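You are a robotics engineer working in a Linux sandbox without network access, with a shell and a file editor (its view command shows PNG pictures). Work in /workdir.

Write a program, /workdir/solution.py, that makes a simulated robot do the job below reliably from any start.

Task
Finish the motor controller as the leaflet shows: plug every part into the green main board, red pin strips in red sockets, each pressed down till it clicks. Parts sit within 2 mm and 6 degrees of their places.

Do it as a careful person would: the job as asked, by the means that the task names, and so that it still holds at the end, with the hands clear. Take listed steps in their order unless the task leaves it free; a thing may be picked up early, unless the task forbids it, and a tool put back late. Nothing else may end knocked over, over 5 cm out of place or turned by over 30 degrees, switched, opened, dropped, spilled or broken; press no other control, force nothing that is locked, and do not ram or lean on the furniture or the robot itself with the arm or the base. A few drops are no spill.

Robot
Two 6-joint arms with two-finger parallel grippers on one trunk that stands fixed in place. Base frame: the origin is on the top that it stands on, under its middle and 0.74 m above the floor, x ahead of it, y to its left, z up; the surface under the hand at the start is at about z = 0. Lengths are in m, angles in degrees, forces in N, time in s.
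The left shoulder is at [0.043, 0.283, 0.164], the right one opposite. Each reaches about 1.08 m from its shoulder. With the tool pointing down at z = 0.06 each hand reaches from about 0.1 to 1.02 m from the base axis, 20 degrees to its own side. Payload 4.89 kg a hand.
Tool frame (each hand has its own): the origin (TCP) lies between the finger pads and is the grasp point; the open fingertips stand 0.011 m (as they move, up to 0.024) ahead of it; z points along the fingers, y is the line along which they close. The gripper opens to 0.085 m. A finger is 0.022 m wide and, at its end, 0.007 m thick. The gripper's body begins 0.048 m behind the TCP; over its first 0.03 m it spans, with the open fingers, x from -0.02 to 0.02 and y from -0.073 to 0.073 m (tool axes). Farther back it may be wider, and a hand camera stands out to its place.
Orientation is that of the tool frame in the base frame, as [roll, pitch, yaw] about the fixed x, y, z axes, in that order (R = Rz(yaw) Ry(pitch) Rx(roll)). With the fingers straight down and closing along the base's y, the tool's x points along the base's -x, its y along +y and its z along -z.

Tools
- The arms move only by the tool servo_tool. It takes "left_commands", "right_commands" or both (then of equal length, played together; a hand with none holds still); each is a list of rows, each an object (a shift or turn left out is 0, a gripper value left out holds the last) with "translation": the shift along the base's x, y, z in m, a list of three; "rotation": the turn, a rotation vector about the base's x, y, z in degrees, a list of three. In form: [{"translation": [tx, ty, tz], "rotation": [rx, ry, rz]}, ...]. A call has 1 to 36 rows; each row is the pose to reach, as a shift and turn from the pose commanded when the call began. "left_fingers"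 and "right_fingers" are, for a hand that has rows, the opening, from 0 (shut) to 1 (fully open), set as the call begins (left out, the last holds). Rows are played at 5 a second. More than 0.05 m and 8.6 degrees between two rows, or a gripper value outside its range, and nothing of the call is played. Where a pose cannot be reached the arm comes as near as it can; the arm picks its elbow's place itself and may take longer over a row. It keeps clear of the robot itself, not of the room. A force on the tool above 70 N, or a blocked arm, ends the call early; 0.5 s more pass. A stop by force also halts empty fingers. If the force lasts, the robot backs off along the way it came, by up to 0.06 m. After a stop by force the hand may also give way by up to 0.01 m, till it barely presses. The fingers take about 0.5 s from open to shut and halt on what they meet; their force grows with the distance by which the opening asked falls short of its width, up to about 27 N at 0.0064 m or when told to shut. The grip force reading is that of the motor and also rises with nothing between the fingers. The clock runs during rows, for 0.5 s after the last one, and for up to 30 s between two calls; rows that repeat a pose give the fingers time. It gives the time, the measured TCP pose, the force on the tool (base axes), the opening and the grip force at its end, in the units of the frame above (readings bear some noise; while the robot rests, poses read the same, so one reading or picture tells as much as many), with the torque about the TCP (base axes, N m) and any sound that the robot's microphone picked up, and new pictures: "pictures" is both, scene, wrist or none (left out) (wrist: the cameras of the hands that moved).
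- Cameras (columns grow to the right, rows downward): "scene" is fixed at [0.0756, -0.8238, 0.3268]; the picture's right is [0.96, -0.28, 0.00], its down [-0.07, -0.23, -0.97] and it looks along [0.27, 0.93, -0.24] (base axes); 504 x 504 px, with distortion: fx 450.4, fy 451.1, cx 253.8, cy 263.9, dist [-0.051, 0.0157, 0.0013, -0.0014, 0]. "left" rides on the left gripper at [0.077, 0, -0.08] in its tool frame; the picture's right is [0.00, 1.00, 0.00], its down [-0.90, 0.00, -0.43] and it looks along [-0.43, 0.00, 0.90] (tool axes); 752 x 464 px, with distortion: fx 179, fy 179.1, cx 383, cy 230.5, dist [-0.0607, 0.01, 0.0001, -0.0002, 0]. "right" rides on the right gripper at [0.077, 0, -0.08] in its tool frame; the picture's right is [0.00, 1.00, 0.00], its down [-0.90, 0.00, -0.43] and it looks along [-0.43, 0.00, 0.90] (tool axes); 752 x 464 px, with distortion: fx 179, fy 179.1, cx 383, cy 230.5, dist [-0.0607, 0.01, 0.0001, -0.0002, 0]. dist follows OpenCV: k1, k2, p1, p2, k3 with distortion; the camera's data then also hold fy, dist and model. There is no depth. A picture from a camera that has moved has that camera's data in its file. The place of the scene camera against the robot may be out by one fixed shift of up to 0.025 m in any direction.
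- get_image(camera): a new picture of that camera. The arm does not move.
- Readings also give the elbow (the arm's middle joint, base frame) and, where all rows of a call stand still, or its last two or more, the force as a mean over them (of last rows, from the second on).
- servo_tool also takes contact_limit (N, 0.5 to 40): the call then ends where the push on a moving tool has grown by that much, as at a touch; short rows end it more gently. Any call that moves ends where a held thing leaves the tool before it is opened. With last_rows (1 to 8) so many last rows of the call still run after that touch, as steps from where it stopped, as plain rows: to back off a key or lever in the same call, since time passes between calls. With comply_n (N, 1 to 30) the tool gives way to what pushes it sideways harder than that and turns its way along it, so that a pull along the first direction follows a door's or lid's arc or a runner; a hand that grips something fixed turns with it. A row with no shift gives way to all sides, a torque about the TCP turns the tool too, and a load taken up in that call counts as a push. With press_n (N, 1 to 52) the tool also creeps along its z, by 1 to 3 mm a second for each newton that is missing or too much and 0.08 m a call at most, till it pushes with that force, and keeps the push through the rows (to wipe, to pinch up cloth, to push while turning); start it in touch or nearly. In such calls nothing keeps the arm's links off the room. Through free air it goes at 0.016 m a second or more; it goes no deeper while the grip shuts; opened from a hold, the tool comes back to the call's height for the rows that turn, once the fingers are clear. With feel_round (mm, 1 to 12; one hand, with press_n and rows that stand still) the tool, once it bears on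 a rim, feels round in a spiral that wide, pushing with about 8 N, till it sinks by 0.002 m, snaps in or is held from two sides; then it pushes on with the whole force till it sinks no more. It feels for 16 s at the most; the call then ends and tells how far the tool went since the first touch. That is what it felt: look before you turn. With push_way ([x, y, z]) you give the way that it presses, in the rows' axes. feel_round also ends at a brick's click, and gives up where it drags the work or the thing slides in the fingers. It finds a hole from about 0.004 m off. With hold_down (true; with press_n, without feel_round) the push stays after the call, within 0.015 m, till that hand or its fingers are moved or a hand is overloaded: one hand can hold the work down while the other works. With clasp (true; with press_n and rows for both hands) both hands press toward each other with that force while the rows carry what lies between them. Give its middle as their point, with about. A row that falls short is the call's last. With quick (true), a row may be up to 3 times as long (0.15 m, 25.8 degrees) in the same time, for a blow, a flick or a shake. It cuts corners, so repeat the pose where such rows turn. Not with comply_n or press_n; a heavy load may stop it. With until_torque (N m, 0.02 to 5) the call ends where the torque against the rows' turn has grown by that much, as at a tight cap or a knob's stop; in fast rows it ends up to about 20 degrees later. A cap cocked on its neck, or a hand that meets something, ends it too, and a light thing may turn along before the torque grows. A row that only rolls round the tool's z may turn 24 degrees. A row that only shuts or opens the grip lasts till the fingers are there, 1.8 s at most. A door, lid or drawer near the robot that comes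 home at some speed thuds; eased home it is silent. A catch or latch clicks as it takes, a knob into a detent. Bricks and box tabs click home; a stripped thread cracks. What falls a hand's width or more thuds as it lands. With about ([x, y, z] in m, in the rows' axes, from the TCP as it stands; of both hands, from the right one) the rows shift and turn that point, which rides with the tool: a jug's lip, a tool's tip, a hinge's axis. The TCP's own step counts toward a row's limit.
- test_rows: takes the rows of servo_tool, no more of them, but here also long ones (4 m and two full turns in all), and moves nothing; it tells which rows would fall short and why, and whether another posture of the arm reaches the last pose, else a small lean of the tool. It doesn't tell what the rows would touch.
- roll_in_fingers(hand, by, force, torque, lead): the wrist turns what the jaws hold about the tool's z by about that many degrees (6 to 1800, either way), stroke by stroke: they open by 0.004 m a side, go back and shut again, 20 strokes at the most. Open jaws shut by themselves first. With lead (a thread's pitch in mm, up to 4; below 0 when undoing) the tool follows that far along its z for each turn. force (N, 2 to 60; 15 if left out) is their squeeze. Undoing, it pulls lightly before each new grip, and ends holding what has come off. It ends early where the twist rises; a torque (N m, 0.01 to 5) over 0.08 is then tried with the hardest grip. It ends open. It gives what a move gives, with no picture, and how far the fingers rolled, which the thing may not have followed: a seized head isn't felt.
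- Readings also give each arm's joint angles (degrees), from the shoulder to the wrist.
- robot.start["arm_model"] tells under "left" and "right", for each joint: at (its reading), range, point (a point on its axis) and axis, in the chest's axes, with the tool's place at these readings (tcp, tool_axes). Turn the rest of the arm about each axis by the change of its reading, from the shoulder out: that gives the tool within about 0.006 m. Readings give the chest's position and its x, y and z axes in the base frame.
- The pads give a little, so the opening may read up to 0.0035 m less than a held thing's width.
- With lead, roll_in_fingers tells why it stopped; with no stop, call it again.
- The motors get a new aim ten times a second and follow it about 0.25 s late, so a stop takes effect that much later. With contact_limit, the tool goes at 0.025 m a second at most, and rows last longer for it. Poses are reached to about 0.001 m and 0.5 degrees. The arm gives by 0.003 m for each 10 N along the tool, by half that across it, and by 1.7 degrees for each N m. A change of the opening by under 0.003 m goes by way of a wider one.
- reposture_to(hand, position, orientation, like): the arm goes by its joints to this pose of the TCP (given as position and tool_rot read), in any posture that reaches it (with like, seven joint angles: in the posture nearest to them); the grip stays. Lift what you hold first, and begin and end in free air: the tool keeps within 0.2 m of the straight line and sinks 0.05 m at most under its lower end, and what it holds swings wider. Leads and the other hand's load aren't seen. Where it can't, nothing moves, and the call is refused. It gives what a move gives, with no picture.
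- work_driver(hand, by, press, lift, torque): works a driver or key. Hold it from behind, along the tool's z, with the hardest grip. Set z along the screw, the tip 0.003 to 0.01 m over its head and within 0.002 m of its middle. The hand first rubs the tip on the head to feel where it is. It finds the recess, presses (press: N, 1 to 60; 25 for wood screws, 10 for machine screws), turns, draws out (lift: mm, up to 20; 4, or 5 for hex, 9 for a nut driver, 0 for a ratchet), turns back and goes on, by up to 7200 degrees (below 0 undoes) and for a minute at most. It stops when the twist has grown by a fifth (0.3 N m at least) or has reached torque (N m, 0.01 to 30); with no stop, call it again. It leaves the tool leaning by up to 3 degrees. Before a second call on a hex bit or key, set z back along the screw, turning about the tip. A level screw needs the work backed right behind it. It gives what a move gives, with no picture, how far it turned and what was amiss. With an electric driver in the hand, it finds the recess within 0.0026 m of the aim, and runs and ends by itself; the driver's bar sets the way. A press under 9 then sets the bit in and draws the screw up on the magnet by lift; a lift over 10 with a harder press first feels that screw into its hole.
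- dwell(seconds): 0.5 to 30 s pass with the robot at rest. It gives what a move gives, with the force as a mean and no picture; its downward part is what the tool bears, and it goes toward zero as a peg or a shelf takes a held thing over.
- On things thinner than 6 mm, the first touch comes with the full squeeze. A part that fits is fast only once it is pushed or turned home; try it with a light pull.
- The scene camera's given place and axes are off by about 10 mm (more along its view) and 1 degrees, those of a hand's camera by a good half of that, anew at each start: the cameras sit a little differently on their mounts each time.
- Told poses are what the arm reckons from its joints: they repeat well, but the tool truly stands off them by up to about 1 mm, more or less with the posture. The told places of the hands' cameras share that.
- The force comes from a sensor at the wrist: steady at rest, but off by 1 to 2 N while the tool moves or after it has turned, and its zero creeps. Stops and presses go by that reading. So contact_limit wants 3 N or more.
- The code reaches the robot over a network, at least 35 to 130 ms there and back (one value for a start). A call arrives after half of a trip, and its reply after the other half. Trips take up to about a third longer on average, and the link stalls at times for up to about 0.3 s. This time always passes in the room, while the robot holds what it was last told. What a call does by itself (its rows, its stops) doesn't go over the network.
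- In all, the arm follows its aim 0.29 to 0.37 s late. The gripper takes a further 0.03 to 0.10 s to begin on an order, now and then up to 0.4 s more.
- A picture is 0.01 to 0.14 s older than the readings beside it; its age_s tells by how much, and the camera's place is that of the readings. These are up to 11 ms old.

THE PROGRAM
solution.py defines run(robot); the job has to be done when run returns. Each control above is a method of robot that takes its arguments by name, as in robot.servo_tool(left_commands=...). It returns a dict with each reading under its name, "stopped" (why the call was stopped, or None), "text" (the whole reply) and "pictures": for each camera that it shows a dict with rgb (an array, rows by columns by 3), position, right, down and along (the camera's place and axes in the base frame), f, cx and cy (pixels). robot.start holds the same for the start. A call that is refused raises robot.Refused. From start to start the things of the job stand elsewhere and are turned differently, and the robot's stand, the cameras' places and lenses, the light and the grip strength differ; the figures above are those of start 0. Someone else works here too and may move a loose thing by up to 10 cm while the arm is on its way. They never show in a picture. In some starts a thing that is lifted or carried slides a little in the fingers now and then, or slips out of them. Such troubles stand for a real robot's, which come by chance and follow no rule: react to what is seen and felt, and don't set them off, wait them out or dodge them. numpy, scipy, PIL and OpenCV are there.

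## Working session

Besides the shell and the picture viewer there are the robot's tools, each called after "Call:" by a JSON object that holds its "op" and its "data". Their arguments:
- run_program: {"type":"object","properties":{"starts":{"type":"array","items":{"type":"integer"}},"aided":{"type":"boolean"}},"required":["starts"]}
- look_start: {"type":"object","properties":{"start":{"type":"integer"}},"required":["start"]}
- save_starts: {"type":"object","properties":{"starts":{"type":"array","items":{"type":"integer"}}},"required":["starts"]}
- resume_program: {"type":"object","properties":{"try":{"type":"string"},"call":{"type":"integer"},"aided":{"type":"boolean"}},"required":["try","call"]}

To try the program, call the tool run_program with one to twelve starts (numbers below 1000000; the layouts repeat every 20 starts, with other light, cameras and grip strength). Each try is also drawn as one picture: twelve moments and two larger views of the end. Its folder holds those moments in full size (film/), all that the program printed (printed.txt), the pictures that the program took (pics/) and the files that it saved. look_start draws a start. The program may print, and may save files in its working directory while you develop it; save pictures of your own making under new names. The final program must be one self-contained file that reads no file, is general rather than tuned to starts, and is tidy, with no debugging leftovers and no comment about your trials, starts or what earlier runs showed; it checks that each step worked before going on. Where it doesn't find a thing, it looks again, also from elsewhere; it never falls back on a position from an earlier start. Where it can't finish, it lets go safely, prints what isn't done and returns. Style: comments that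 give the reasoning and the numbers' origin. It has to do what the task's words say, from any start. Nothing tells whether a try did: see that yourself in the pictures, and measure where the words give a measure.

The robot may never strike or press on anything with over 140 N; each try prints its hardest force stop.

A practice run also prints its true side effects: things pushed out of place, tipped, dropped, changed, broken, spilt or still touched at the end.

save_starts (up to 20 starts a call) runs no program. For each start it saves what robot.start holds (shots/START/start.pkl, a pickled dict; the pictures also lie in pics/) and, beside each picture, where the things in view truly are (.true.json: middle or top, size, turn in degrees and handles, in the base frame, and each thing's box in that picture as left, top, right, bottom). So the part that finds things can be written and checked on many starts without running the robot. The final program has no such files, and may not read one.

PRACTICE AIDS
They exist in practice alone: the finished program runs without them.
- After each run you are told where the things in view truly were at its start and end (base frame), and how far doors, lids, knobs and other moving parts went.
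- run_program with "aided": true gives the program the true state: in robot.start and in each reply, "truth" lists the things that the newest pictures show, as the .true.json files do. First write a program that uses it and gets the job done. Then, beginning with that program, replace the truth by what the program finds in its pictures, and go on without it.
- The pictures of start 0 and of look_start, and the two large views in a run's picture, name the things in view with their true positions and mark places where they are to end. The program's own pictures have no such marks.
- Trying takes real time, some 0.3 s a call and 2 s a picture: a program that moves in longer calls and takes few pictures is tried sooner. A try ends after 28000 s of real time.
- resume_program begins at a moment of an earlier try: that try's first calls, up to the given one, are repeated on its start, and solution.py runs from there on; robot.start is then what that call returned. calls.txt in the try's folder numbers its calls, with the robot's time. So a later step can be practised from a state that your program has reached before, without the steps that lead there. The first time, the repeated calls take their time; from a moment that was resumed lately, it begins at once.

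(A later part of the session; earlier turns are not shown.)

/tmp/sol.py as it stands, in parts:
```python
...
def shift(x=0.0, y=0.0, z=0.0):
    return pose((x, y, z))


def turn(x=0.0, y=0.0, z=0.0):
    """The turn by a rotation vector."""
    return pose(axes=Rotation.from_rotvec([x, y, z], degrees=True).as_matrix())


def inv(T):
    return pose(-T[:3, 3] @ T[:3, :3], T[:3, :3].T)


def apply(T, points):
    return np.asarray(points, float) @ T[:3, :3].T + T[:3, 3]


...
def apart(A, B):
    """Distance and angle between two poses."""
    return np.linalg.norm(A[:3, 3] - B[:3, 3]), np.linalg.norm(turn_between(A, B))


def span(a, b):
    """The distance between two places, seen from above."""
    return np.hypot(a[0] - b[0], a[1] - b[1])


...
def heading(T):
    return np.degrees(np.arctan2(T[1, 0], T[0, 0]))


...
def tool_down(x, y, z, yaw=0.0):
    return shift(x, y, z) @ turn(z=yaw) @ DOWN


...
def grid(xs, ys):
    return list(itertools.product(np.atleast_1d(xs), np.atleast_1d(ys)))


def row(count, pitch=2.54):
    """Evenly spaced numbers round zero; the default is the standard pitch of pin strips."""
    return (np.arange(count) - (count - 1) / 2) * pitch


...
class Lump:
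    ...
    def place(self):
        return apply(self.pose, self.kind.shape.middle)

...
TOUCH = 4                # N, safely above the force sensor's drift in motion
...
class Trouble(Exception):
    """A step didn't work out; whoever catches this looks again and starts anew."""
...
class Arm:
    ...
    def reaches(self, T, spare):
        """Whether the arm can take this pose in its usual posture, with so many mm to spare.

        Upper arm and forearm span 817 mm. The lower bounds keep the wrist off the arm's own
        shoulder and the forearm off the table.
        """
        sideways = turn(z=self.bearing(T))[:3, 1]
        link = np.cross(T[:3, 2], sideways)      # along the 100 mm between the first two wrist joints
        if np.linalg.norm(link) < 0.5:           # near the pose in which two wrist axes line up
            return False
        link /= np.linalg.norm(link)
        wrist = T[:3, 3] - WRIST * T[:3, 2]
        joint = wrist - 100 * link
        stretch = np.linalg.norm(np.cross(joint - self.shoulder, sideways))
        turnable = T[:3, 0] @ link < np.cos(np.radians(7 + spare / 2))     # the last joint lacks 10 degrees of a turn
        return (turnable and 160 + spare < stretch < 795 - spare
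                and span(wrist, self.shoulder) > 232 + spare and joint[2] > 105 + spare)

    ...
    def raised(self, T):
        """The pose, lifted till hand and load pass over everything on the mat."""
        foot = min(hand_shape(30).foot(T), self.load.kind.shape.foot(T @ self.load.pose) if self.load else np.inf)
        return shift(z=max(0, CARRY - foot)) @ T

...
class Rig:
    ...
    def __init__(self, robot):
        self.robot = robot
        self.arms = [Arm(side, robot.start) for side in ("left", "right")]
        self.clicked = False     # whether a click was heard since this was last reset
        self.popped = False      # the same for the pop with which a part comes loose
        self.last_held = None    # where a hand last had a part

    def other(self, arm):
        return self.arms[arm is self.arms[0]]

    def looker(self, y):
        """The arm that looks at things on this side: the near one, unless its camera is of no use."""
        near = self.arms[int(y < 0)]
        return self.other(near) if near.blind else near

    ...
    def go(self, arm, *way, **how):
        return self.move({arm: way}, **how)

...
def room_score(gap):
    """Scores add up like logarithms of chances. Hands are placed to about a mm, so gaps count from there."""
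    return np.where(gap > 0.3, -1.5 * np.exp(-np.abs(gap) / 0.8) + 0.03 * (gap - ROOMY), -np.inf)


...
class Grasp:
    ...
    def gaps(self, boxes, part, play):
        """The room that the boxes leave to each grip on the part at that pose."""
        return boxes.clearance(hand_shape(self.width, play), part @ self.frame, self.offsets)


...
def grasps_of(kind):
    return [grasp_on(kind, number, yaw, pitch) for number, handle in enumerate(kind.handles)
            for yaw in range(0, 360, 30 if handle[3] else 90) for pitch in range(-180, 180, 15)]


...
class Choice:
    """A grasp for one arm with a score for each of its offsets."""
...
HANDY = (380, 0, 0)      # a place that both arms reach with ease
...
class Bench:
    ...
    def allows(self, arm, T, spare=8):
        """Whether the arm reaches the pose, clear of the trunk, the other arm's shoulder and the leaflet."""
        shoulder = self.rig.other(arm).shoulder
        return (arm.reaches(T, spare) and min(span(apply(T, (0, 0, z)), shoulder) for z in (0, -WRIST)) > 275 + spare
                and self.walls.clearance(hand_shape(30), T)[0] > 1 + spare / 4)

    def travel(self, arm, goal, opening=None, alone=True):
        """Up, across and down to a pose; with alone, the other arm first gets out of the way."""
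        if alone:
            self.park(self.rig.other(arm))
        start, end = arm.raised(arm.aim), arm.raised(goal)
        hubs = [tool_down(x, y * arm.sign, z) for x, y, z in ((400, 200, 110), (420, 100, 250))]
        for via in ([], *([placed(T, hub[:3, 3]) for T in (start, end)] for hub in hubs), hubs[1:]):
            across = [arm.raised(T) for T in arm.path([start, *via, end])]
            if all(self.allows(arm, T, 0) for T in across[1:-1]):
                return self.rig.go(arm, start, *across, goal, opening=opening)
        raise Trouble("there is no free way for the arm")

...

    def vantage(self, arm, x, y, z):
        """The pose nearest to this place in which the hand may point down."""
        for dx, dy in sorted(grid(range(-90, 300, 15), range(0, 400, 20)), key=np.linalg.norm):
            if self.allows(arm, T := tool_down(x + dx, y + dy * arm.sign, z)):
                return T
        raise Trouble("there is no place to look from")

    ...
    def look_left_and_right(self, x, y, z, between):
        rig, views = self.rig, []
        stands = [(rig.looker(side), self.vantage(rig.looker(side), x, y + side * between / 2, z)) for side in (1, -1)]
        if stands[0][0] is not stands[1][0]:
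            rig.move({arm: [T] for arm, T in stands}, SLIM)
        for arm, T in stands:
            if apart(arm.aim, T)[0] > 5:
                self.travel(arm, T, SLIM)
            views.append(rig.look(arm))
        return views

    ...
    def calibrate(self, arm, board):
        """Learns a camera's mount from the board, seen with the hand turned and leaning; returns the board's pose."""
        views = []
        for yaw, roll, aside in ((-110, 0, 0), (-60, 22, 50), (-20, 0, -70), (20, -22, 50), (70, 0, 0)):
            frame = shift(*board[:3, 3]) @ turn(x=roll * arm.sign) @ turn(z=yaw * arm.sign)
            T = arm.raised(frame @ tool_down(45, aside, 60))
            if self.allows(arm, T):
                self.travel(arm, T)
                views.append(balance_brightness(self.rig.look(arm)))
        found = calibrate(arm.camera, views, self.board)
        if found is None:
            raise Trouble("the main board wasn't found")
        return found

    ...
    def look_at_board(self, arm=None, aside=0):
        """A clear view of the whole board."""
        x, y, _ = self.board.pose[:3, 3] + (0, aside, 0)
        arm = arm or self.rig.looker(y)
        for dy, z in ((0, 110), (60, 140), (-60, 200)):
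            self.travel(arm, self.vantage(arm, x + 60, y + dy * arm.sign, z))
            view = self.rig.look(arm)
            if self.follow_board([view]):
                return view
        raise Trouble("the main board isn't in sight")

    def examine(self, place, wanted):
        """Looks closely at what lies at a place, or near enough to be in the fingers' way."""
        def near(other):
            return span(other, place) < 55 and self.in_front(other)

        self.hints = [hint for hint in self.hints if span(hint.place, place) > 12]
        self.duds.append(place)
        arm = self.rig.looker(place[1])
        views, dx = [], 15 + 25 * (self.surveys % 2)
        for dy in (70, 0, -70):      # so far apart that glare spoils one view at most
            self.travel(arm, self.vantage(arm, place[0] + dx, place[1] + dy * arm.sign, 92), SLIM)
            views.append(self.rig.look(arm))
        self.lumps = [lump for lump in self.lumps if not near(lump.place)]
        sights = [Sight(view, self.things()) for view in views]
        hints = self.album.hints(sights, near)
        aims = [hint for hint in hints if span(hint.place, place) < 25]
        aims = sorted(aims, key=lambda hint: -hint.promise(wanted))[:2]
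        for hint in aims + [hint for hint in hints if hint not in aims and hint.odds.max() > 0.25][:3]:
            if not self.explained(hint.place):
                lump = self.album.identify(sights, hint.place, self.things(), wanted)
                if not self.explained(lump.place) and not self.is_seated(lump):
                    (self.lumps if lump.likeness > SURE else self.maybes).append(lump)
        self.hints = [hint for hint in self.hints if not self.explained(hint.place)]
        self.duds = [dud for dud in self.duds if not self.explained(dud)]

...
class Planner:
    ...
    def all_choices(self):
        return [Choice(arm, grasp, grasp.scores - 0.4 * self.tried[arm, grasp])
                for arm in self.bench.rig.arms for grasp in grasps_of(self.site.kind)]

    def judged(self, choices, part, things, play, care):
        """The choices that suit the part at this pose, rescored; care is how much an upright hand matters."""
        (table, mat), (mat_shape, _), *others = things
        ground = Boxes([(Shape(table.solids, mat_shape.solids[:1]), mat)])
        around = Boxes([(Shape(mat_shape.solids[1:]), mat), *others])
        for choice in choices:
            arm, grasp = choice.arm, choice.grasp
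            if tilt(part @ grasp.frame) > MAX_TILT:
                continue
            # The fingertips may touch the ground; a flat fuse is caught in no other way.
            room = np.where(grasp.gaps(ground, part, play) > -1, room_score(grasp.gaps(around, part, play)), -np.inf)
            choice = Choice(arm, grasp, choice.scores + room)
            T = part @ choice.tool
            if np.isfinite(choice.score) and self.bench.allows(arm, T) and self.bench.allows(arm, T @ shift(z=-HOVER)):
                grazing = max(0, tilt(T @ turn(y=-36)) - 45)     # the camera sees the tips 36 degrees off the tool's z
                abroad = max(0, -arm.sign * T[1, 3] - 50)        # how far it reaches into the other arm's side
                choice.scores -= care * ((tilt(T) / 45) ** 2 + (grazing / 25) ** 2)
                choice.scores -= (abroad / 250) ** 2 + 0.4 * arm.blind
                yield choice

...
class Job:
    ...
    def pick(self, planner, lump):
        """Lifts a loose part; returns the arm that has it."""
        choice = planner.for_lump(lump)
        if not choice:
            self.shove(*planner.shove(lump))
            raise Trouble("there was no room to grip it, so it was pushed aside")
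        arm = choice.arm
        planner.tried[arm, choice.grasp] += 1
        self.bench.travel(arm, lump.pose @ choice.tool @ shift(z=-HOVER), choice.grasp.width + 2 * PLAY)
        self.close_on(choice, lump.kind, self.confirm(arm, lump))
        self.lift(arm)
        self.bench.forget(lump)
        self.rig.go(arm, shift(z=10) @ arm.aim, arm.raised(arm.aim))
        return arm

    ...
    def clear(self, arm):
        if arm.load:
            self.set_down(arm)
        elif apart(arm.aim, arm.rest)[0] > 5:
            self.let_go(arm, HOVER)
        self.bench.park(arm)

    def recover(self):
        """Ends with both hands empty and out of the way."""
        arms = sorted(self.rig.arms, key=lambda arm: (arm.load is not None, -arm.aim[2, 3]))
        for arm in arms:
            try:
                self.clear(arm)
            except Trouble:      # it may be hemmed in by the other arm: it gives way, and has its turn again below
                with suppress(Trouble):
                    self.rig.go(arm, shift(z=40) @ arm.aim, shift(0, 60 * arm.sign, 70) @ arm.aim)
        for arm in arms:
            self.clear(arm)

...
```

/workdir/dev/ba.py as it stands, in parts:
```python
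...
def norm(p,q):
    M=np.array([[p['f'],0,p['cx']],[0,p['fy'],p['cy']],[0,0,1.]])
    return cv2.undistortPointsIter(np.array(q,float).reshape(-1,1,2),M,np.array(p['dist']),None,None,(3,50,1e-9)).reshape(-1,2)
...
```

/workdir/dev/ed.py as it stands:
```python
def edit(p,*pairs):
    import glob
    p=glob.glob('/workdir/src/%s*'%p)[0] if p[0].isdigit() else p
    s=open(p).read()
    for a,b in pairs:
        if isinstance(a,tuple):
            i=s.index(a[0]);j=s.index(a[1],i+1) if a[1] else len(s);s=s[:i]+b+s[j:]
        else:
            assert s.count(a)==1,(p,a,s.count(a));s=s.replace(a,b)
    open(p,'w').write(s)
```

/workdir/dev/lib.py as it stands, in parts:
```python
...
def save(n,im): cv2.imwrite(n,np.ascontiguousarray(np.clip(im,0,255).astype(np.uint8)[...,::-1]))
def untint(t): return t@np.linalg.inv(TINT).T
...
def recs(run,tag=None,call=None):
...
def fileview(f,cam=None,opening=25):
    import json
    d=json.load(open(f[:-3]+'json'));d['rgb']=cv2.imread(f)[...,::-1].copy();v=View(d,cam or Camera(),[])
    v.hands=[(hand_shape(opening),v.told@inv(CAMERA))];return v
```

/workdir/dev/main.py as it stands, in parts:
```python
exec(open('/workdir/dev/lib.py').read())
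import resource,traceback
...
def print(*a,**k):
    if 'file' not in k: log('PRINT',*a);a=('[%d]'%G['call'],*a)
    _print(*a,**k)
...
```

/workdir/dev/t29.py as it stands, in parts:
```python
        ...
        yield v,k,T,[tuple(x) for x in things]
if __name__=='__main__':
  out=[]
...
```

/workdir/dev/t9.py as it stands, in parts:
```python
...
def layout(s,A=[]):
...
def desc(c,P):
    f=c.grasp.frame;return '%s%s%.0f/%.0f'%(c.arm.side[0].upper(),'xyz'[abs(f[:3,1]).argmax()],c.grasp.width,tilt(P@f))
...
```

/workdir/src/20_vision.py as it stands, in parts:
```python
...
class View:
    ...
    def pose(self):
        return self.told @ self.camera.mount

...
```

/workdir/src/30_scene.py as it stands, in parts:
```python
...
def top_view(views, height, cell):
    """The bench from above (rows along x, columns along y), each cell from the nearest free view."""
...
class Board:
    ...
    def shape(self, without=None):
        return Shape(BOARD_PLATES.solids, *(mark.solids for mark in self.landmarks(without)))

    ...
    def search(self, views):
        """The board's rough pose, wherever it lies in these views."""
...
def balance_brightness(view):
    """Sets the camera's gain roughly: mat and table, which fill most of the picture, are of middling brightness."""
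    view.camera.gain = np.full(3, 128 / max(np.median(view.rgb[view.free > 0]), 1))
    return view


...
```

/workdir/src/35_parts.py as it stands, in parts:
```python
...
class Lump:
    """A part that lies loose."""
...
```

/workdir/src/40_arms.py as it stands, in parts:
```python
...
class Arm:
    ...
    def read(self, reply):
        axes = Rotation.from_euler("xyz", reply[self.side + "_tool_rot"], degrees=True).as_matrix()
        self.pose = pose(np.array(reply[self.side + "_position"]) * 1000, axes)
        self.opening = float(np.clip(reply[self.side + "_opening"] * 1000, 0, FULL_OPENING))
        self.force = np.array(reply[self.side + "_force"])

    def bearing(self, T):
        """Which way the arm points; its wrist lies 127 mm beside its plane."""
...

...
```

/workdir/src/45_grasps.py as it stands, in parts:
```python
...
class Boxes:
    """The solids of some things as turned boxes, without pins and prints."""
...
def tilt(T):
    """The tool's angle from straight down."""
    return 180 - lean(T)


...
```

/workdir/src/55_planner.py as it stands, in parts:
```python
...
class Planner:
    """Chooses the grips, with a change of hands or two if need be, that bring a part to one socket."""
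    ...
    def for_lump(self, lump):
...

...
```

```bash
cd /workdir; echo "exec(open('/workdir/dev/main.py').read())" > solution.py; cat > dev/t31.py <<'EOF'
exec(open('/workdir/dev/lib.py').read())
import re,collections
model,out=pickle.load(open('/workdir/runs/031_start70/out.pkl','rb'))
st=pickle.load(open('/workdir/shots/10/start.pkl','rb'));arm=Arm('right',st)
print(collections.Counter(re.sub(r'[\d.]+','#',t)[:170] for *_,t in out).most_common(8))
def feats(T):
    sideways = turn(z=arm.bearing(T))[:3, 1]; link = np.cross(T[:3, 2], sideways); link/=np.linalg.norm(link)
    wrist = T[:3, 3] - WRIST * T[:3, 2]; joint = wrist - 100 * link
    S=arm.shoulder+138*sideways;q=apply(inv(T),S)
    return dict(stretch=np.linalg.norm(np.cross(joint - arm.shoulder, sideways)),span=span(wrist,arm.shoulder),q=q.round(),hand=np.linalg.norm(q-[0,0,np.clip(q[2],-242,0)]),tilt=tilt(T),bearing=arm.bearing(T),xl=T[:3,0]@link*100)
if __name__=='__main__':
  for T,d,n,t in out:
    if 'every row' not in t:
        print(T[:3,3].round(),{k:(round(v) if np.isscalar(v) else v.tolist()) for k,v in feats(T).items()},n,re.findall(r'row (\d+): .*?short by ([\d.]+) m',t))
EOF
python3 dev/t31.py | cut -c1-1200 | head -70
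```

```text
[('every row is in reach', 427), ('right hand would fall short: row #, #, #, #, # (row #: joint # at its end (# is at the shoulder); short by # m and # degrees; another posture of the arm reaches the last ', 19), ("right hand would fall short: row # (row #: the arm would meet the robot's body; short by # m and # degrees; no clear posture reaches the last pose from here; it does with", 12), ('right hand would fall short: row #, #, #, #, #, # (row #: joint # at its end (# is at the shoulder); short by # m and # degrees; another posture of the arm reaches the la', 10), ("right hand would fall short: row #, # (row #: the arm would meet the robot's body; short by # m and # degrees; no clear posture reaches the last pose from here; it does w", 7), ('right hand would fall short: row #, #, #, #, #, #, # (row #: joint # at its end (# is at the shoulder); short by # m and # degrees; another posture of the arm reaches the', 7), ('right hand would fall short: row #, #, #, #, #, #, #, # (row #: joint # at its end (# is at the shoulder); short by # m and # degrees; another posture of the arm reaches ', 6), ('right hand would fall short: row #, #, #, #, # (row #: joint # at its end (# is at the s
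[ 230. -503.   81.] {'stretch': 204, 'span': 246, 'q': [-93.0, -157.0, -57.0], 'hand': 182, 'tilt': 14, 'bearing': -55, 'xl': 68} 17 [('13', '0.005')]
[ 172. -505.   43.] {'stretch': 182, 'span': 241, 'q': [16.0, -118.0, -60.0], 'hand': 119, 'tilt': 38, 'bearing': -103, 'xl': -5} 17 [('13', '0.008')]
[ 149. -625.   99.] {'stretch': 293, 'span': 334, 'q': [-139.0, -163.0, 26.0], 'hand': 216, 'tilt': 27, 'bearing': -92, 'xl': 80} 20 [('13', '0.009')]
[ 185. -646.  102.] {'stretch': 270, 'span': 306, 'q': [-86.0, -190.0, 4.0], 'hand': 208, 'tilt': 22, 'bearing': -101, 'xl': 28} 18 [('13', '0.01')]
[  92. -619.   55.] {'stretch': 191, 'span': 254, 'q': [-157.0, -109.0, -74.0], 'hand': 191, 'tilt': 13, 'bearing': -113, 'xl': 89} 22 [('13', '0.009')]
[ 150. -165.   61.] {'stretch': 229, 'span': 295, 'q': [-198.0, 101.0, -50.0], 'hand': 222, 'tilt': 22, 'bearing': 28, 'xl': 95} 17 [('13', '0.004')]
[  94. -260.  136.] {'stretch': 287, 'span': 296, 'q': [21.0, 71.0, 44.0], 'hand': 87, 'tilt': 50, 'bearing': 18, 'xl': -21} 11 [('10', '0.011')]
[  94. -649.   58.] {'stretch': 237, 'span': 300, 'q': [-159.0, -136.0, -31.0], 'hand': 209, 'tilt': 22, 'bearing': -119, 'xl': 75} 21 [('12', '0.012')]
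[ 249. -552.  130.] {'stretch': 331, 'span': 355, 'q': [-100.0, -186.0, 67.0], 'hand': 222, 'tilt': 31, 'bearing': -57, 'xl': 71} 17 [('13', '0.006')]
[  94. -160.  129.] {'stretch': 222, 'span': 235, 'q': [-94.0, 85.0, -49.0], 'hand': 127, 'tilt': 51, 'bearing': 6, 'xl': 97} 17 [('13', '0.004')]
[ 116. -638.   40.] {'stretch': 287, 'span': 367, 'q': [-232.0, -140.0, -19.0], 'hand': 271, 'tilt': 38, 'bearing': -86, 'xl': 98} 21 [('13', '0.009')]
[ 119. -240.  115.] {'stretch': 256, 'span': 267, 'q': [-137.0, 47.0, 11.0], 'hand': 145, 'tilt': 24, 'bearing': 28, 'xl': 93} 17 [('13', '0.005')]
[ 102. -252.  122.] {'stretch': 254, 'span': 253, 'q': [17.0, -133.0, 9.0], 'hand': 135, 'tilt': 23, 'bearing': 33, 'xl': 3} 8 [('8', '0.015')]
[ 262. -261.  130.] {'stretch': 311, 'span': 337, 'q': [-247.0, -23.0, 29.0], 'hand': 250, 'tilt': 20, 'bearing': 19, 'xl': 99} 17 [('13', '0.002')]
[ 174. -574.   91.] {'stretch': 328, 'span': 375, 'q': [-79.0, -172.0, 68.0], 'hand': 201, 'tilt': 50, 'bearing': -77, 'xl': 76} 18 [('12', '0.009')]
[  43. -571.   97.] {'stretch': 248, 'span': 293, 'q': [-68.0, -185.0, -29.0], 'hand': 197, 'tilt': 39, 'bearing': -106, 'xl': 82} 20 [('12', '0.025')]
[ 270. -413.  118.] {'stretch': 270, 'span': 287, 'q': [-120.0, -50.0, 25.0], 'hand': 132, 'tilt': 37, 'bearing': -54, 'xl': 76} 17 [('12', '0.004')]
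[ 179. -578.  128.] {'stretch': 249, 'span': 240, 'q': [12.0, -132.0, 5.0], 'hand': 133, 'tilt': 19, 'bearing': -103, 'xl': -19} 16 [('12', '0.011')]
[ 286. -455.  114.] {'stretch': 336, 'span': 377, 'q': [-179.0, -155.0, 57.0], 'hand': 243, 'tilt': 39, 'bearing': -22, 'xl': 97} 16 [('12', '0.003')]
[ 168. -302.  125.] {'stretch': 260, 'span': 266, 'q': [-68.0, -38.0, 18.0], 'hand': 80, 'tilt': 43, 'bearing': -17, 'xl': 82} 15 [('15', '0.026')]
[ 266. -578.  133.] {'stretch': 245, 'span': 250, 'q': [-154.0, -38.0, -15.0], 'hand': 159, 'tilt': 32, 'bearing': -97, 'xl': 68} 20 [('13', '0.005')]
[ 192. -645.   86.] {'stretch': 202, 'span': 247, 'q': [-9.0, -153.0, -60.0], 'hand': 154, 'tilt': 40, 'bearing': -126, 'xl': -49} 17 [('13', '0.01')]
[ 256. -568.  117.] {'stretch': 259, 'span': 287, 'q': [-24.0, 135.0, -2.0], 'hand': 138, 'tilt': 52, 'bearing': -104, 'xl': 82} 9 [('9', '0.014')]
[ 255. -452.   56.] {'stretch': 263, 'span': 324, 'q': [-132.0, -128.0, 7.0], 'hand': 184, 'tilt': 38, 'bearing': -51, 'xl': 75} 17 [('13', '0.004')]
[ 197. -257.   39.] {'stretch': 167, 'span': 280, 'q': [-173.0, 174.0, -177.0], 'hand': 245, 'tilt': 46, 'bearing': 61, 'xl': 44} 17 [('13', '0.003')]
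[ 277. -565.   31.] {'stretch': 236, 'span': 336, 'q': [-239.0, -173.0, -118.0], 'hand': 295, 'tilt': 31, 'bearing': -37, 'xl': 94} 17 [('13', '0.003')]
[ 248. -211.   88.] {'stretch': 224, 'span': 282, 'q': [-250.0, 44.0, -80.0], 'hand': 254, 'tilt': 2, 'bearing': 23, 'xl': 97} 17 [('13', '0.003')]
[ 158. -659.   74.] {'stretch': 241, 'span': 324, 'q': [-31.0, -285.0, -101.0], 'hand': 287, 'tilt': 32, 'bearing': -69, 'xl': 43} 16 [('12', '0.011')]
[ 246. -633.   54.] {'stretch': 206, 'span': 298, 'q': [-225.0, -163.0, -141.0], 'hand': 278, 'tilt': 18, 'bearing': -60, 'xl': 89} 18 [('12', '0.007')]
[ 228. -589.  113.] {'stretch': 350, 'span': 388, 'q': [-97.0, -191.0, 86.0], 'hand': 231, 'tilt': 38, 'bearing': -68, 'xl': 69} 17 [('12', '0.008')]
[ 115. -588.   61.] {'stretch': 251, 'span': 310, 'q': [9.0, -185.0, -7.0], 'hand': 185, 'tilt': 35, 'bearing': -105, 'xl': 18} 18 [('13', '0.013')]
[ 178. -510.  117.] {'stretch': 298, 'span': 324, 'q': [57.0, -105.0, 52.0], 'hand': 130, 'tilt': 51, 'bearing': -78, 'xl': -6} 15 [('15', '0.01')]
[ 247. -621.   95.] {'stretch': 357, 'span': 421, 'q': [-136.0, -285.0, 22.0], 'hand': 316, 'tilt': 49, 'bearing': -46, 'xl': 87} 17 [('13', '0.006')]
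[ 177. -282.  119.] {'stretch': 255, 'span': 270, 'q': [42.0, 70.0, 10.0], 'hand': 82, 'tilt': 49, 'bearing': -21, 'xl': -10} 9 [('8', '0.011')]
[ 278. -582.   80.] {'stretch': 391, 'span': 448, 'q': [-107.0, -236.0, 111.0], 'hand': 282, 'tilt': 47, 'bearing': -53, 'xl': 70} 17 [('13', '0.007')]
[ 238. -447.  132.] {'stretch': 268, 'span': 261, 'q': [97.0, 54.0, 26.0], 'hand': 114, 'tilt': 30, 'bearing': -61, 'xl': -85} 7 [('7', '0.004')]
[ 194. -253.  137.] {'stretch': 223, 'span': 234, 'q': [-215.0, -8.0, -56.0], 'hand': 215, 'tilt': 17, 'bearing': 35, 'xl': 96} 17 [('12', '0.003')]
[ 142. -170.   78.] {'stretch': 324, 'span': 385, 'q': [-246.0, 110.0, 32.0], 'hand': 271, 'tilt': 30, 'bearing': 54, 'xl': 79} 17 [('12', '0.007')]
[ 136. -195.  105.] {'stretch': 260, 'span': 294, 'q': [47.0, 135.0, 5.0], 'hand': 143, 'tilt': 47, 'bearing': 9, 'xl': 26} 12 [('12', '0.005')]
[ 106. -577.   35.] {'stretch': 182, 'span': 272, 'q': [-171.0, -129.0, -112.0], 'hand': 214, 'tilt': 34, 'bearing': -79, 'xl': 97} 20 [('13', '0.008')]
[ 243. -637.   67.] {'stretch': 252, 'span': 323, 'q': [-135.0, -242.0, -63.0], 'hand': 277, 'tilt': 10, 'bearing': -71, 'xl': 58} 17 [('12', '0.009')]
[ 216. -554.  118.] {'stretch': 344, 'span': 375, 'q': [-125.0, -58.0, 100.0], 'hand': 170, 'tilt': 52, 'bearing': -78, 'xl': 95} 20 [('13', '0.006')]
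[ 208. -305.   75.] {'stretch': 171, 'span': 240, 'q': [-206.0, 11.0, -118.0], 'hand': 206, 'tilt': 26, 'bearing': 31, 'xl': 92} 17 [('13', '0.002')]
[ 218. -584.  136.] {'stretch': 361, 'span': 383, 'q': [-116.0, -75.0, 117.0], 'hand': 181, 'tilt': 49, 'bearing': -84, 'xl': 80} 20 [('13', '0.007')]
[ 186. -159.  112.] {'stretch': 324, 'span': 364, 'q': [-248.0, 70.0, 42.0], 'hand': 261, 'tilt': 21, 'bearing': 36, 'xl': 96} 17 [('12', '0.005')]
[ 189. -270.   94.] {'stretch': 216, 'span': 241, 'q': [98.0, -19.0, -30.0], 'hand': 100, 'tilt': 41, 'bearing': -24, 'xl': -96} 7 [('6', '0.006')]
[ 215. -623.  117.] {'stretch': 355, 'span': 390, 'q': [-165.0, -20.0, 104.0], 'hand': 196, 'tilt': 51, 'bearing': -95, 'xl': 89} 21 [('13', '0.007')]
[ 135. -273.  114.] {'stretch': 270, 'span': 287, 'q': [44.0, -132.0, 24.0], 'hand': 141, 'tilt': 33, 'bearing': 24, 'xl': -6} 9 [('9', '0.006')]
[ 238. -524.  100.] {'stretch': 294, 'span': 331, 'q': [-141.0, -91.0, 45.0], 'hand': 174, 'tilt': 37, 'bearing': -69, 'xl': 87} 19 [('13', '0.005')]
[ 184. -549.  120.] {'stretch': 289, 'span': 307, 'q': [-51.0, 121.0, 45.0], 'hand': 139, 'tilt': 38, 'bearing': -89, 'xl': 26} 9 [('9', '0.004')]
[ 159. -652.   50.] {'stretch': 359, 'span': 428, 'q': [-118.0, -246.0, 66.0], 'hand': 281, 'tilt': 47, 'bearing': -81, 'xl': 73} 18 [('12', '0.011')]
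[ 229. -208.  102.] {'stretch': 299, 'span': 352, 'q': [-282.0, -22.0, -10.0], 'hand': 283, 'tilt': 22, 'bearing': 39, 'xl': 98} 18 [('13', '0.002')]
[ 176. -627.   29.] {'stretch': 333, 'span': 411, 'q': [-232.0, -182.0, 16.0], 'hand': 295, 'tilt': 50, 'bearing': -67, 'xl': 98} 19 [('13', '0.007')]
[ 183. -328.   85.] {'stretch': 229, 'span': 293, 'q': [-212.0, 54.0, -72.0], 'hand': 219, 'tilt': 48, 'bearing': 42, 'xl': 60} 16 [('12', '0.003')]
[ 219. -473.  104.] {'stretch': 241, 'span': 256, 'q': [-69.0, -101.0, -2.0], 'hand': 122, 'tilt': 29, 'bearing': -69, 'xl': 61} 17 [('12', '0.005')]
[ 145. -547.   94.] {'stretch': 271, 'span': 308, 'q': [80.0, -99.0, 26.0], 'hand': 130, 'tilt': 47, 'bearing': -102, 'xl': -43} 16 [('16', '0.011')]
[ 164. -532.   48.] {'stretch': 188, 'span': 259, 'q': [-108.0, -155.0, -83.0], 'hand': 189, 'tilt': 28, 'bearing': -65, 'xl': 82} 18 [('13', '0.007')]
[ 192. -586.   50.] {'stretch': 196, 'span': 291, 'q': [-113.0, -224.0, -131.0], 'hand': 250, 'tilt': 38, 'bearing': -48, 'xl': 74} 16 [('12', '0.007')]
[ 235. -463.  106.] {'stretch': 225, 'span': 237, 'q': [74.0, -33.0, -20.0], 'hand': 81, 'tilt': 41, 'bearing': -88, 'xl': -100} 11 [('10', '0.013')]
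[ 150. -637.   69.] {'stretch': 315, 'span': 374, 'q': [-204.0, -76.0, 50.0], 'hand': 224, 'tilt': 38, 'bearing': -98, 'xl': 96} 21 [('12', '0.009')]
[ 153. -600.   45.] {'stretch': 191, 'span': 254, 'q': [151.0, -22.0, -59.0], 'hand': 153, 'tilt': 30, 'bearing': -121, 'xl': -100} 13 [('13', '0.019')]
[ 204. -620.   72.] {'stretch': 170, 'span': 232, 'q': [-33.0, -203.0, -108.0], 'hand': 205, 'tilt': 4, 'bearing': -84, 'xl': 22} 17 [('13', '0.009')]
[ 253. -523.   25.] {'stretch': 250, 'span': 326, 'q': [-165.0, -107.0, -12.0], 'hand': 197, 'tilt': 44, 'bearing': -79, 'xl': 74} 19 [('13', '0.005')]
[ 224. -642.  106.] {'stretch': 236, 'span': 283, 'q': [-235.0, -107.0, -68.0], 'hand': 258, 'tilt': 7, 'bearing': -74, 'xl': 95} 20 [('13', '0.006')]
[ 177. -269.  139.] {'stretch': 279, 'span': 277, 'q': [58.0, -75.0, 35.0], 'hand': 101, 'tilt': 41, 'bearing': -9, 'xl': -86} 8 [('7', '0.004')]
[ 124. -227.   99.] {'stretch': 226, 'span': 246, 'q': [-45.0, -108.0, -20.0], 'hand': 117, 'tilt': 34, 'bearing': 7, 'xl': 3} 11 [('11', '0.029')]
[ 191. -491.   97.] {'stretch': 217, 'span': 242, 'q': [-22.0, -63.0, -27.0], 'hand': 67, 'tilt': 49, 'bearing': -109, 'xl': 23} 19 [('13', '0.007')]
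[ 166. -198.   42.] {'stretch': 249, 'span': 332, 'q': [-237.0, 128.0, -63.0], 'hand': 270, 'tilt': 23, 'bearing': 49, 'xl': 75} 17 [('13', '0.004')]
[ 176. -164.   62.] {'stretch': 181, 'span': 277, 'q': [-186.0, 188.0, -170.0], 'hand': 264, 'tilt': 24, 'bearing': 59, 'xl': 58} 16 [('12', '0.006')]
```

```bash
cd /workdir; python3 - <<'EOF' | tail -n +2 | cut -c1-200
__name__='x'
exec(open('dev/t31.py').read())
bad=[feats(T) for T,d,n,t in out if 'body' in t];ok=[feats(T) for T,d,n,t in out if 'every' in t]
print(sorted(round(f['hand']) for f in bad));print(sorted(round(f['hand']) for f in ok)[:40])
print(collections.Counter(re.search(r'\(row \d+: ([^;]*)',t)[1] for *_,t in out if 'every' not in t))
EOF
```

```text
[80, 81, 82, 87, 100, 101, 102, 114, 117, 129, 130, 130, 135, 138, 139, 141, 143, 145, 153, 197]
[104, 108, 116, 123, 129, 130, 136, 138, 139, 141, 145, 148, 152, 152, 153, 154, 154, 154, 156, 157, 160, 161, 161, 162, 163, 164, 164, 165, 166, 166, 168, 169, 169, 171, 172, 172, 172, 173, 173, 173]
Counter({'joint 6 at its end (1 is at the shoulder)': 53, "the arm would meet the robot's body": 20})
```

```bash
cd /workdir; cp -r src /tmp/src_030; python3 - <<'EOF'
exec(open('dev/ed.py').read())
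edit('40',
('''        Upper arm and forearm span 817 mm. The lower bounds keep the wrist off the arm's own
        shoulder and the forearm off the table.
''','''        Upper arm and forearm span 817 mm. The lower bounds keep wrist and hand off the arm's own
        shoulder, whose housing stands 138 mm to the side, and the forearm off the table.
'''),
('''        return (turnable and 160 + spare < stretch < 795 - spare
''','''        x, y, z = apply(inv(T), self.shoulder - 138 * self.sign * sideways)
        return (turnable and 160 + spare < stretch < 795 - spare and np.linalg.norm([x, y, max(z, 0)]) > 148 + spare
'''))
edit('50',
('''    def travel(self, arm, goal, opening=None, alone=True):
''','''    def overhead(self, arm, T):
        """The pose lifted to carrying height, and drawn a little aside if straight up isn't allowed."""
        up = arm.raised(T)
        poses = (shift(x, y) @ up for x, y in sorted(grid(row(7, 10), row(7, 10)), key=np.linalg.norm))
        return next((aside for aside in poses if self.allows(arm, aside, 0)), up)

    def travel(self, arm, goal, opening=None, alone=True):
'''),
('''start, end = arm.raised(arm.aim), arm.raised(goal)''','''start, end = self.overhead(arm, arm.aim), self.overhead(arm, goal)'''),
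(('''    def vantage(self, arm, x, y, z):''','''        raise Trouble("there is no place to look from")'''),
'''    def vantage(self, arm, T):
        """The nearest pose of this height and attitude that the arm may take."""
        for dx, dy in sorted(grid(range(-90, 300, 15), range(0, 400, 20)), key=np.linalg.norm):
            if self.allows(arm, moved := shift(dx, dy * arm.sign) @ T):
                return moved
'''),
('''        stands = [(rig.looker(side), self.vantage(rig.looker(side), x, y + side * between / 2, z)) for side in (1, -1)]
''','''        stands = [(rig.looker(side), tool_down(x, y + side * between / 2, z)) for side in (1, -1)]
        stands = [(arm, self.vantage(arm, T)) for arm, T in stands]
'''),
('''            T = arm.raised(frame @ tool_down(45, aside, 60))
            if self.allows(arm, T):
                self.travel(arm, T)
''','''            with suppress(Trouble):      # three of the five views will do
                self.travel(arm, self.vantage(arm, arm.raised(frame @ tool_down(45, aside, 60))))
'''),
('''self.vantage(arm, x + 60, y + dy * arm.sign, z)''','''self.vantage(arm, tool_down(x + 60, y + dy * arm.sign, z))'''),
('''self.vantage(arm, place[0] + dx, place[1] + dy * arm.sign, 92)''','''self.vantage(arm, tool_down(place[0] + dx, place[1] + dy * arm.sign, 92))'''))
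edit('55',
('''        return [Choice(arm, grasp, grasp.scores - 0.4 * self.tried[arm, grasp])
                for arm in self.bench.rig.arms for grasp in grasps_of(self.site.kind)]
''','''        rig, tried = self.bench.rig, self.tried
        return [Choice(arm, grasp, grasp.scores - 0.5 * tried[arm, grasp] - 0.2 * tried[rig.other(arm), grasp])
                for arm in rig.arms for grasp in grasps_of(self.site.kind)]
'''),
('''            # The fingertips may touch the ground; a flat fuse is caught in no other way.
            room = np.where(grasp.gaps(ground, part, play) > -1, room_score(grasp.gaps(around, part, play)), -np.inf)
''','''            # The fingertips may touch the ground; a flat fuse is caught in no other way. But 3 mm
            # earlier they have to be clear of it, or a finger's side would catch on the mat's edge.
            earlier = shift(*-3 * (part @ grasp.frame)[:3, 2]) @ part
            free = (grasp.gaps(ground, part, play) > -1) & (grasp.gaps(ground, earlier, play) > 0.8)
            room = np.where(free, room_score(grasp.gaps(around, part, play)), -np.inf)
'''))
edit('60',
('''shift(z=10) @ arm.aim, arm.raised(arm.aim))''','''shift(z=10) @ arm.aim, self.bench.overhead(arm, arm.aim))'''),
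('''        arm = choice.arm
        planner.tried''','''        arm, self.rig.last_held = choice.arm, lump.place
        planner.tried'''),
(('''            except Trouble:      # it may be hemmed in''','''        for arm in arms:
            self.clear(arm)

'''),'''            except Trouble:      # the other arm or its own shoulder may hem it in; it has its turn again below
                self.give_way(arm)
'''),
('''    def recover(self):
''','''    def give_way(self, arm):
        """Feels its way up, and then toward the middle of the arm's own side, where there is most room."""
        toward = np.add(HANDY, (0, 220 * arm.sign, 0))[:2] - arm.aim[:2, 3]
        for step in ((0, 0, 40), (*toward * 60 / max(np.linalg.norm(toward), 60), 20)):
            with suppress(Trouble):
                self.rig.go(arm, shift(*step) @ arm.aim, contact_limit=TOUCH + 1)

    def recover(self):
'''))
edit('40',('''# where a hand last had a part''','''# where a hand last had a part, or reached for it'''))
EOF
grep -n "vantage" src/*.py; python3 dev/build.py /tmp/sol.py
cat > dev/t32.py <<'EOF'
__name__='x'
exec(open('/workdir/dev/t9.py').read())
st=pickle.load(open('/workdir/shots/10/start.pkl','rb'))
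for side in ('left','right'):
    a=Arm(side,st);m=st['arm_model'][side];print(side,np.array(m['point'][1])*1e3,a.shoulder-138*a.sign*turn(z=a.bearing(a.pose))[:3,1])
for s in range(20):
    b=layout(s);board=b.board.pose;print(s,board[:2,3],end=' ')
    for arm in b.rig.arms:
        o=[]
        for yaw, roll, aside in ((-110, 0, 0), (-60, 22, 50), (-20, 0, -70), (20, -22, 50), (70, 0, 0)):
            frame = shift(*board[:3, 3]) @ turn(x=roll * arm.sign) @ turn(z=yaw * arm.sign);T=arm.raised(frame @ tool_down(45, aside, 60))
            try: o.append(round(apart(T,b.vantage(arm,T))[0]))
            except Trouble: o.append(None)
        print(o,end=' ')
    print()
EOF
python3 dev/t32.py
```

```text
src/50_bench.py:62:    def vantage(self, arm, T):
src/50_bench.py:74:        stands = [(arm, self.vantage(arm, T)) for arm, T in stands]
src/50_bench.py:96:                self.travel(arm, self.vantage(arm, arm.raised(frame @ tool_down(45, aside, 60))))
src/50_bench.py:166:            self.travel(arm, self.vantage(arm, tool_down(x + 60, y + dy * arm.sign, z)))
src/50_bench.py:182:            self.travel(arm, self.vantage(arm, tool_down(place[0] + dx, place[1] + dy * arm.sign, 92)), SLIM)
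once: []
2187 lines; longest 120 ; >125: 0 >120: 0
left [ 55.  282.1   0. ] [ 52.86 282.18 163.9 ]
right [  22.4 -287.2    0. ] [  20.87 -287.67  163.9 ]
0 [213.  -5.] [0, 0, 0, 0, 0] [0, 0, 0, 0, 0] 
1 [327. 124.] [0, 0, 0, 0, 0] [0, 15, 0, 0, 0] 
2 [323.  -2.] [0, 0, 0, 0, 0] [0, 0, 0, 0, 0] 
3 [331.  10.] [0, 0, 0, 0, 0] [0, 0, 0, 0, 0] 
4 [334.  72.] [0, 0, 0, 0, 0] [0, 0, 0, 0, 0] 
5 [372.  21.] [0, 0, 0, 0, 0] [0, 0, 0, 0, 0] 
6 [337. -30.] [0, 0, 0, 0, 0] [0, 0, 0, 0, 0] 
7 [283.  90.] [0, 0, 0, 0, 0] [0, 36, 0, 0, 0] 
8 [321.  -1.] [0, 0, 0, 0, 0] [0, 0, 0, 0, 0] 
9 [413. -72.] [0, 0, 0, 0, 0] [0, 0, 0, 0, 0] 
10 [222.  62.] [0, 0, 0, 0, 0] [0, 50, 0, 0, 0] 
11 [325.  61.] [0, 0, 0, 0, 0] [0, 0, 0, 0, 0] 
12 [316. -33.] [0, 0, 0, 0, 0] [0, 0, 0, 0, 0] 
13 [238. -88.] [0, 0, 0, 0, 0] [0, 0, 0, 0, 0] 
14 [250.   0.] [0, 0, 0, 0, 0] [0, 0, 0, 0, 0] 
15 [330. 130.] [0, 0, 0, 0, 0] [0, 15, 0, 0, 0] 
16 [252.  68.] [0, 0, 0, 0, 0] [0, 36, 0, 0, 0] 
17 [385. -82.] [0, 0, 0, 0, 0] [0, 0, 0, 0, 0] 
18 [ 237. -145.] [0, 0, 15, 0, 0] [0, 0, 0, 0, 0] 
19 [330.  80.] [0, 0, 0, 0, 0] [0, 0, 0, 0, 0] 
```

```bash
cd /workdir; ls runs/030_start78/pics | grep png | head -12; python3 - <<'EOF'
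exec(open('dev/lib.py').read())
fs=sorted(glob.glob('runs/030_start78/pics/*.png'),key=lambda p:int(p.split('/')[-1].split('_')[0]))[3:]
views=[balance_brightness(fileview(f)) for f in fs[2:4]]
T=Board().search(views);print(T[:3,3],heading(T))
top=untint(top_view(views,25,2.5))[::-1,::-1]
im=np.zeros((464+top.shape[0],1504,3));im[:464]=np.hstack([v.rgb for v in views]);im[464:,:top.shape[1]]=top
save('/tmp/first78.png',im)
EOF
```

```text
000_left.png
000_right.png
000_scene.png
001_left.png
002_right.png
004_left.png
005_right.png
009_left.png
012_left.png
013_left.png
015_right.png
017_left.png
[ 240.  -155.    33.1] 132.0
```

View /tmp/first78.png

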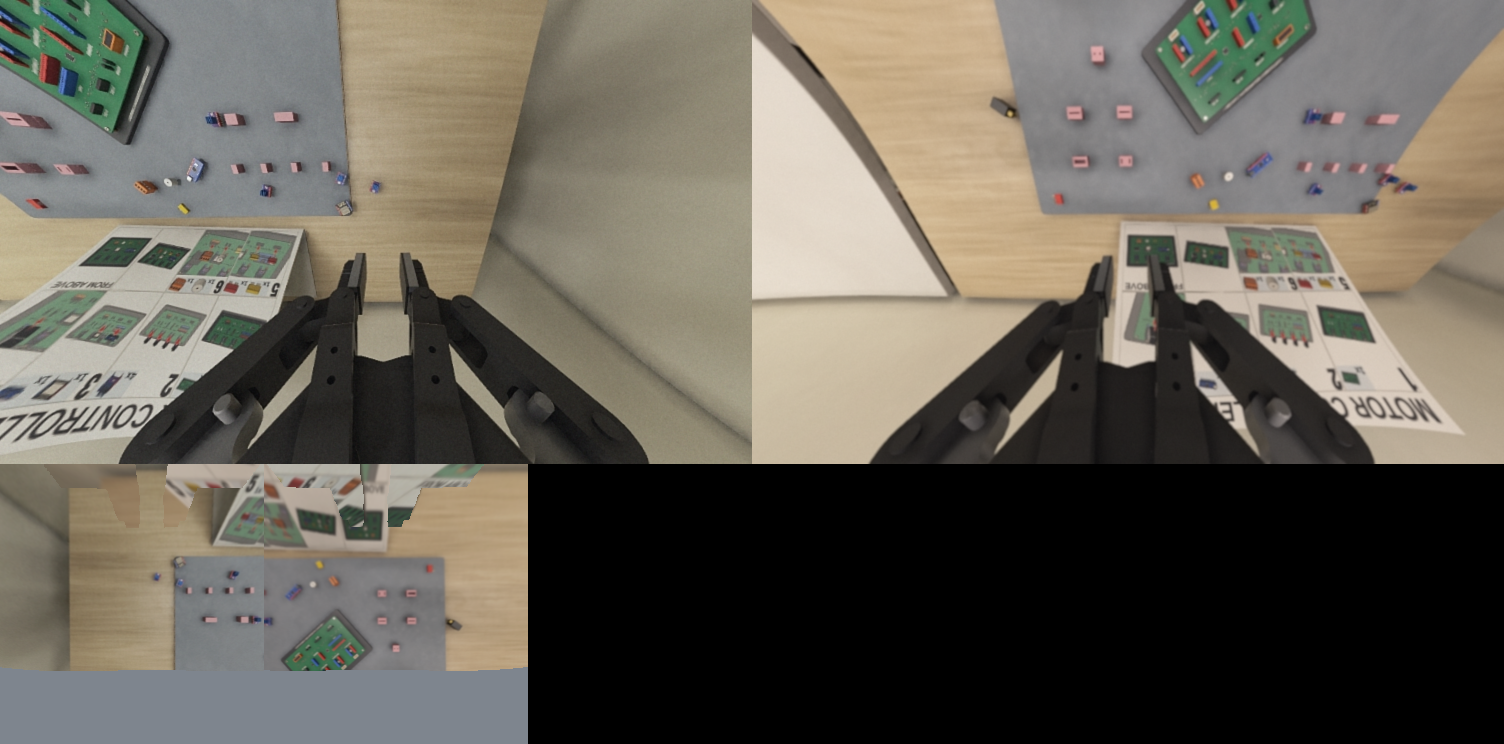

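```bash
cd /workdir; sed 's/for s in range(20):/for s in [18]:/; s/board=b.board.pose;/board=shift(3,-10)@b.board.pose;/' dev/t32.py > /tmp/t32b.py; python3 /tmp/t32b.py | tail -1; (python3 dev/t9.py $(seq 0 19) > /tmp/new9.txt 2>&1 & SRC=/tmp/src_030 python3 dev/t9.py $(seq 0 19) > /tmp/old9.txt 2>&1; wait); diff <(sed 's/ t[0-9]*$//' /tmp/old9.txt) <(sed 's/ t[0-9]*$//' /tmp/new9.txt) | cut -c1-220
```

```text
18 [ 240. -155.] [15, 15, 20, 0, 0] [0, 0, 0, 0, 0] 
11c11
< 10: red Rx19/34>Lx19/30(-7.8) yel Rx19/4(-1.4)
---
> 10: red Rx19/49>Lx19/45(-7.9) yel Rx19/4(-1.4)
19c19
< 18: rel Rx23/15>Lx23/15(-2.2) red Rx19/4>Ly4/30(-5.4) yel Rx19/11>Ly4/30(-5.7)
---
> 18: rel Rx23/15>Lx23/15(-2.3) red Rx19/4>Ly4/30(-5.4) yel Rx19/11>Ly4/30(-5.7)
```

```bash
cd /workdir; cat > dev/t33.py <<'EOF'
__name__='x'
exec(open('/workdir/dev/t9.py').read())
for run,call,s in (('030_start61',199,1),('030_start70',306,10)):
    for c,a,t in recs(run,'locate',call):
        view,kind,guess,things=a[:4];things=[tuple(x) for x in things]
        b=layout(s);b.mat=things[0][1];b.leaflet=things[2][1];b.board.pose=things[4][1];l=Lump(kind,guess);b.lumps=[l]
        b.walls=Boxes([(KEEP_OUT,pose()),(BEHIND_LEAFLET,b.leaflet)])
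        p=Planner(b,next(x for x in b.board.sites if x.kind is kind))
        for k in range(3):
            ch=p.for_lump(l);p.tried[ch.arm,ch.grasp]+=1;T=guess@ch.tool
            print(run,desc(ch,guess),round(ch.score,1),T[:3,3],b.overhead(ch.arm,T)[:3,3],b.allows(ch.arm,b.overhead(ch.arm,T),0))
EOF
python3 dev/t33.py; cat solution.py
```

```text
030_start61 Ly24/3 -7.5 [498.   209.86  31.66] [498.   209.86  92.27] True
030_start61 Ly24/3 -8.0 [498.   209.86  31.66] [498.   209.86  92.27] True
030_start61 Ry24/3 -8.3 [498.   209.86  31.66] [498.   209.86  92.27] True
030_start70 Rx19/33 -7.8 [ 171.17 -216.47   33.56] [ 171.17 -206.47   93.85] True
030_start70 Rx19/48 -8.0 [ 175.18 -219.42   31.54] [ 185.18 -209.42   91.96] True
030_start70 Rx19/33 -8.3 [ 171.17 -216.47   33.56] [ 171.17 -206.47   93.85] True
exec(open('/workdir/dev/main.py').read())
```

```bash
cd /workdir; python3 - <<'EOF'
exec(open('dev/ed.py').read())
edit('50',('self.allows(arm, aside, 0)','self.allows(arm, aside, 4)'))
EOF
```

```text
(no output)
```

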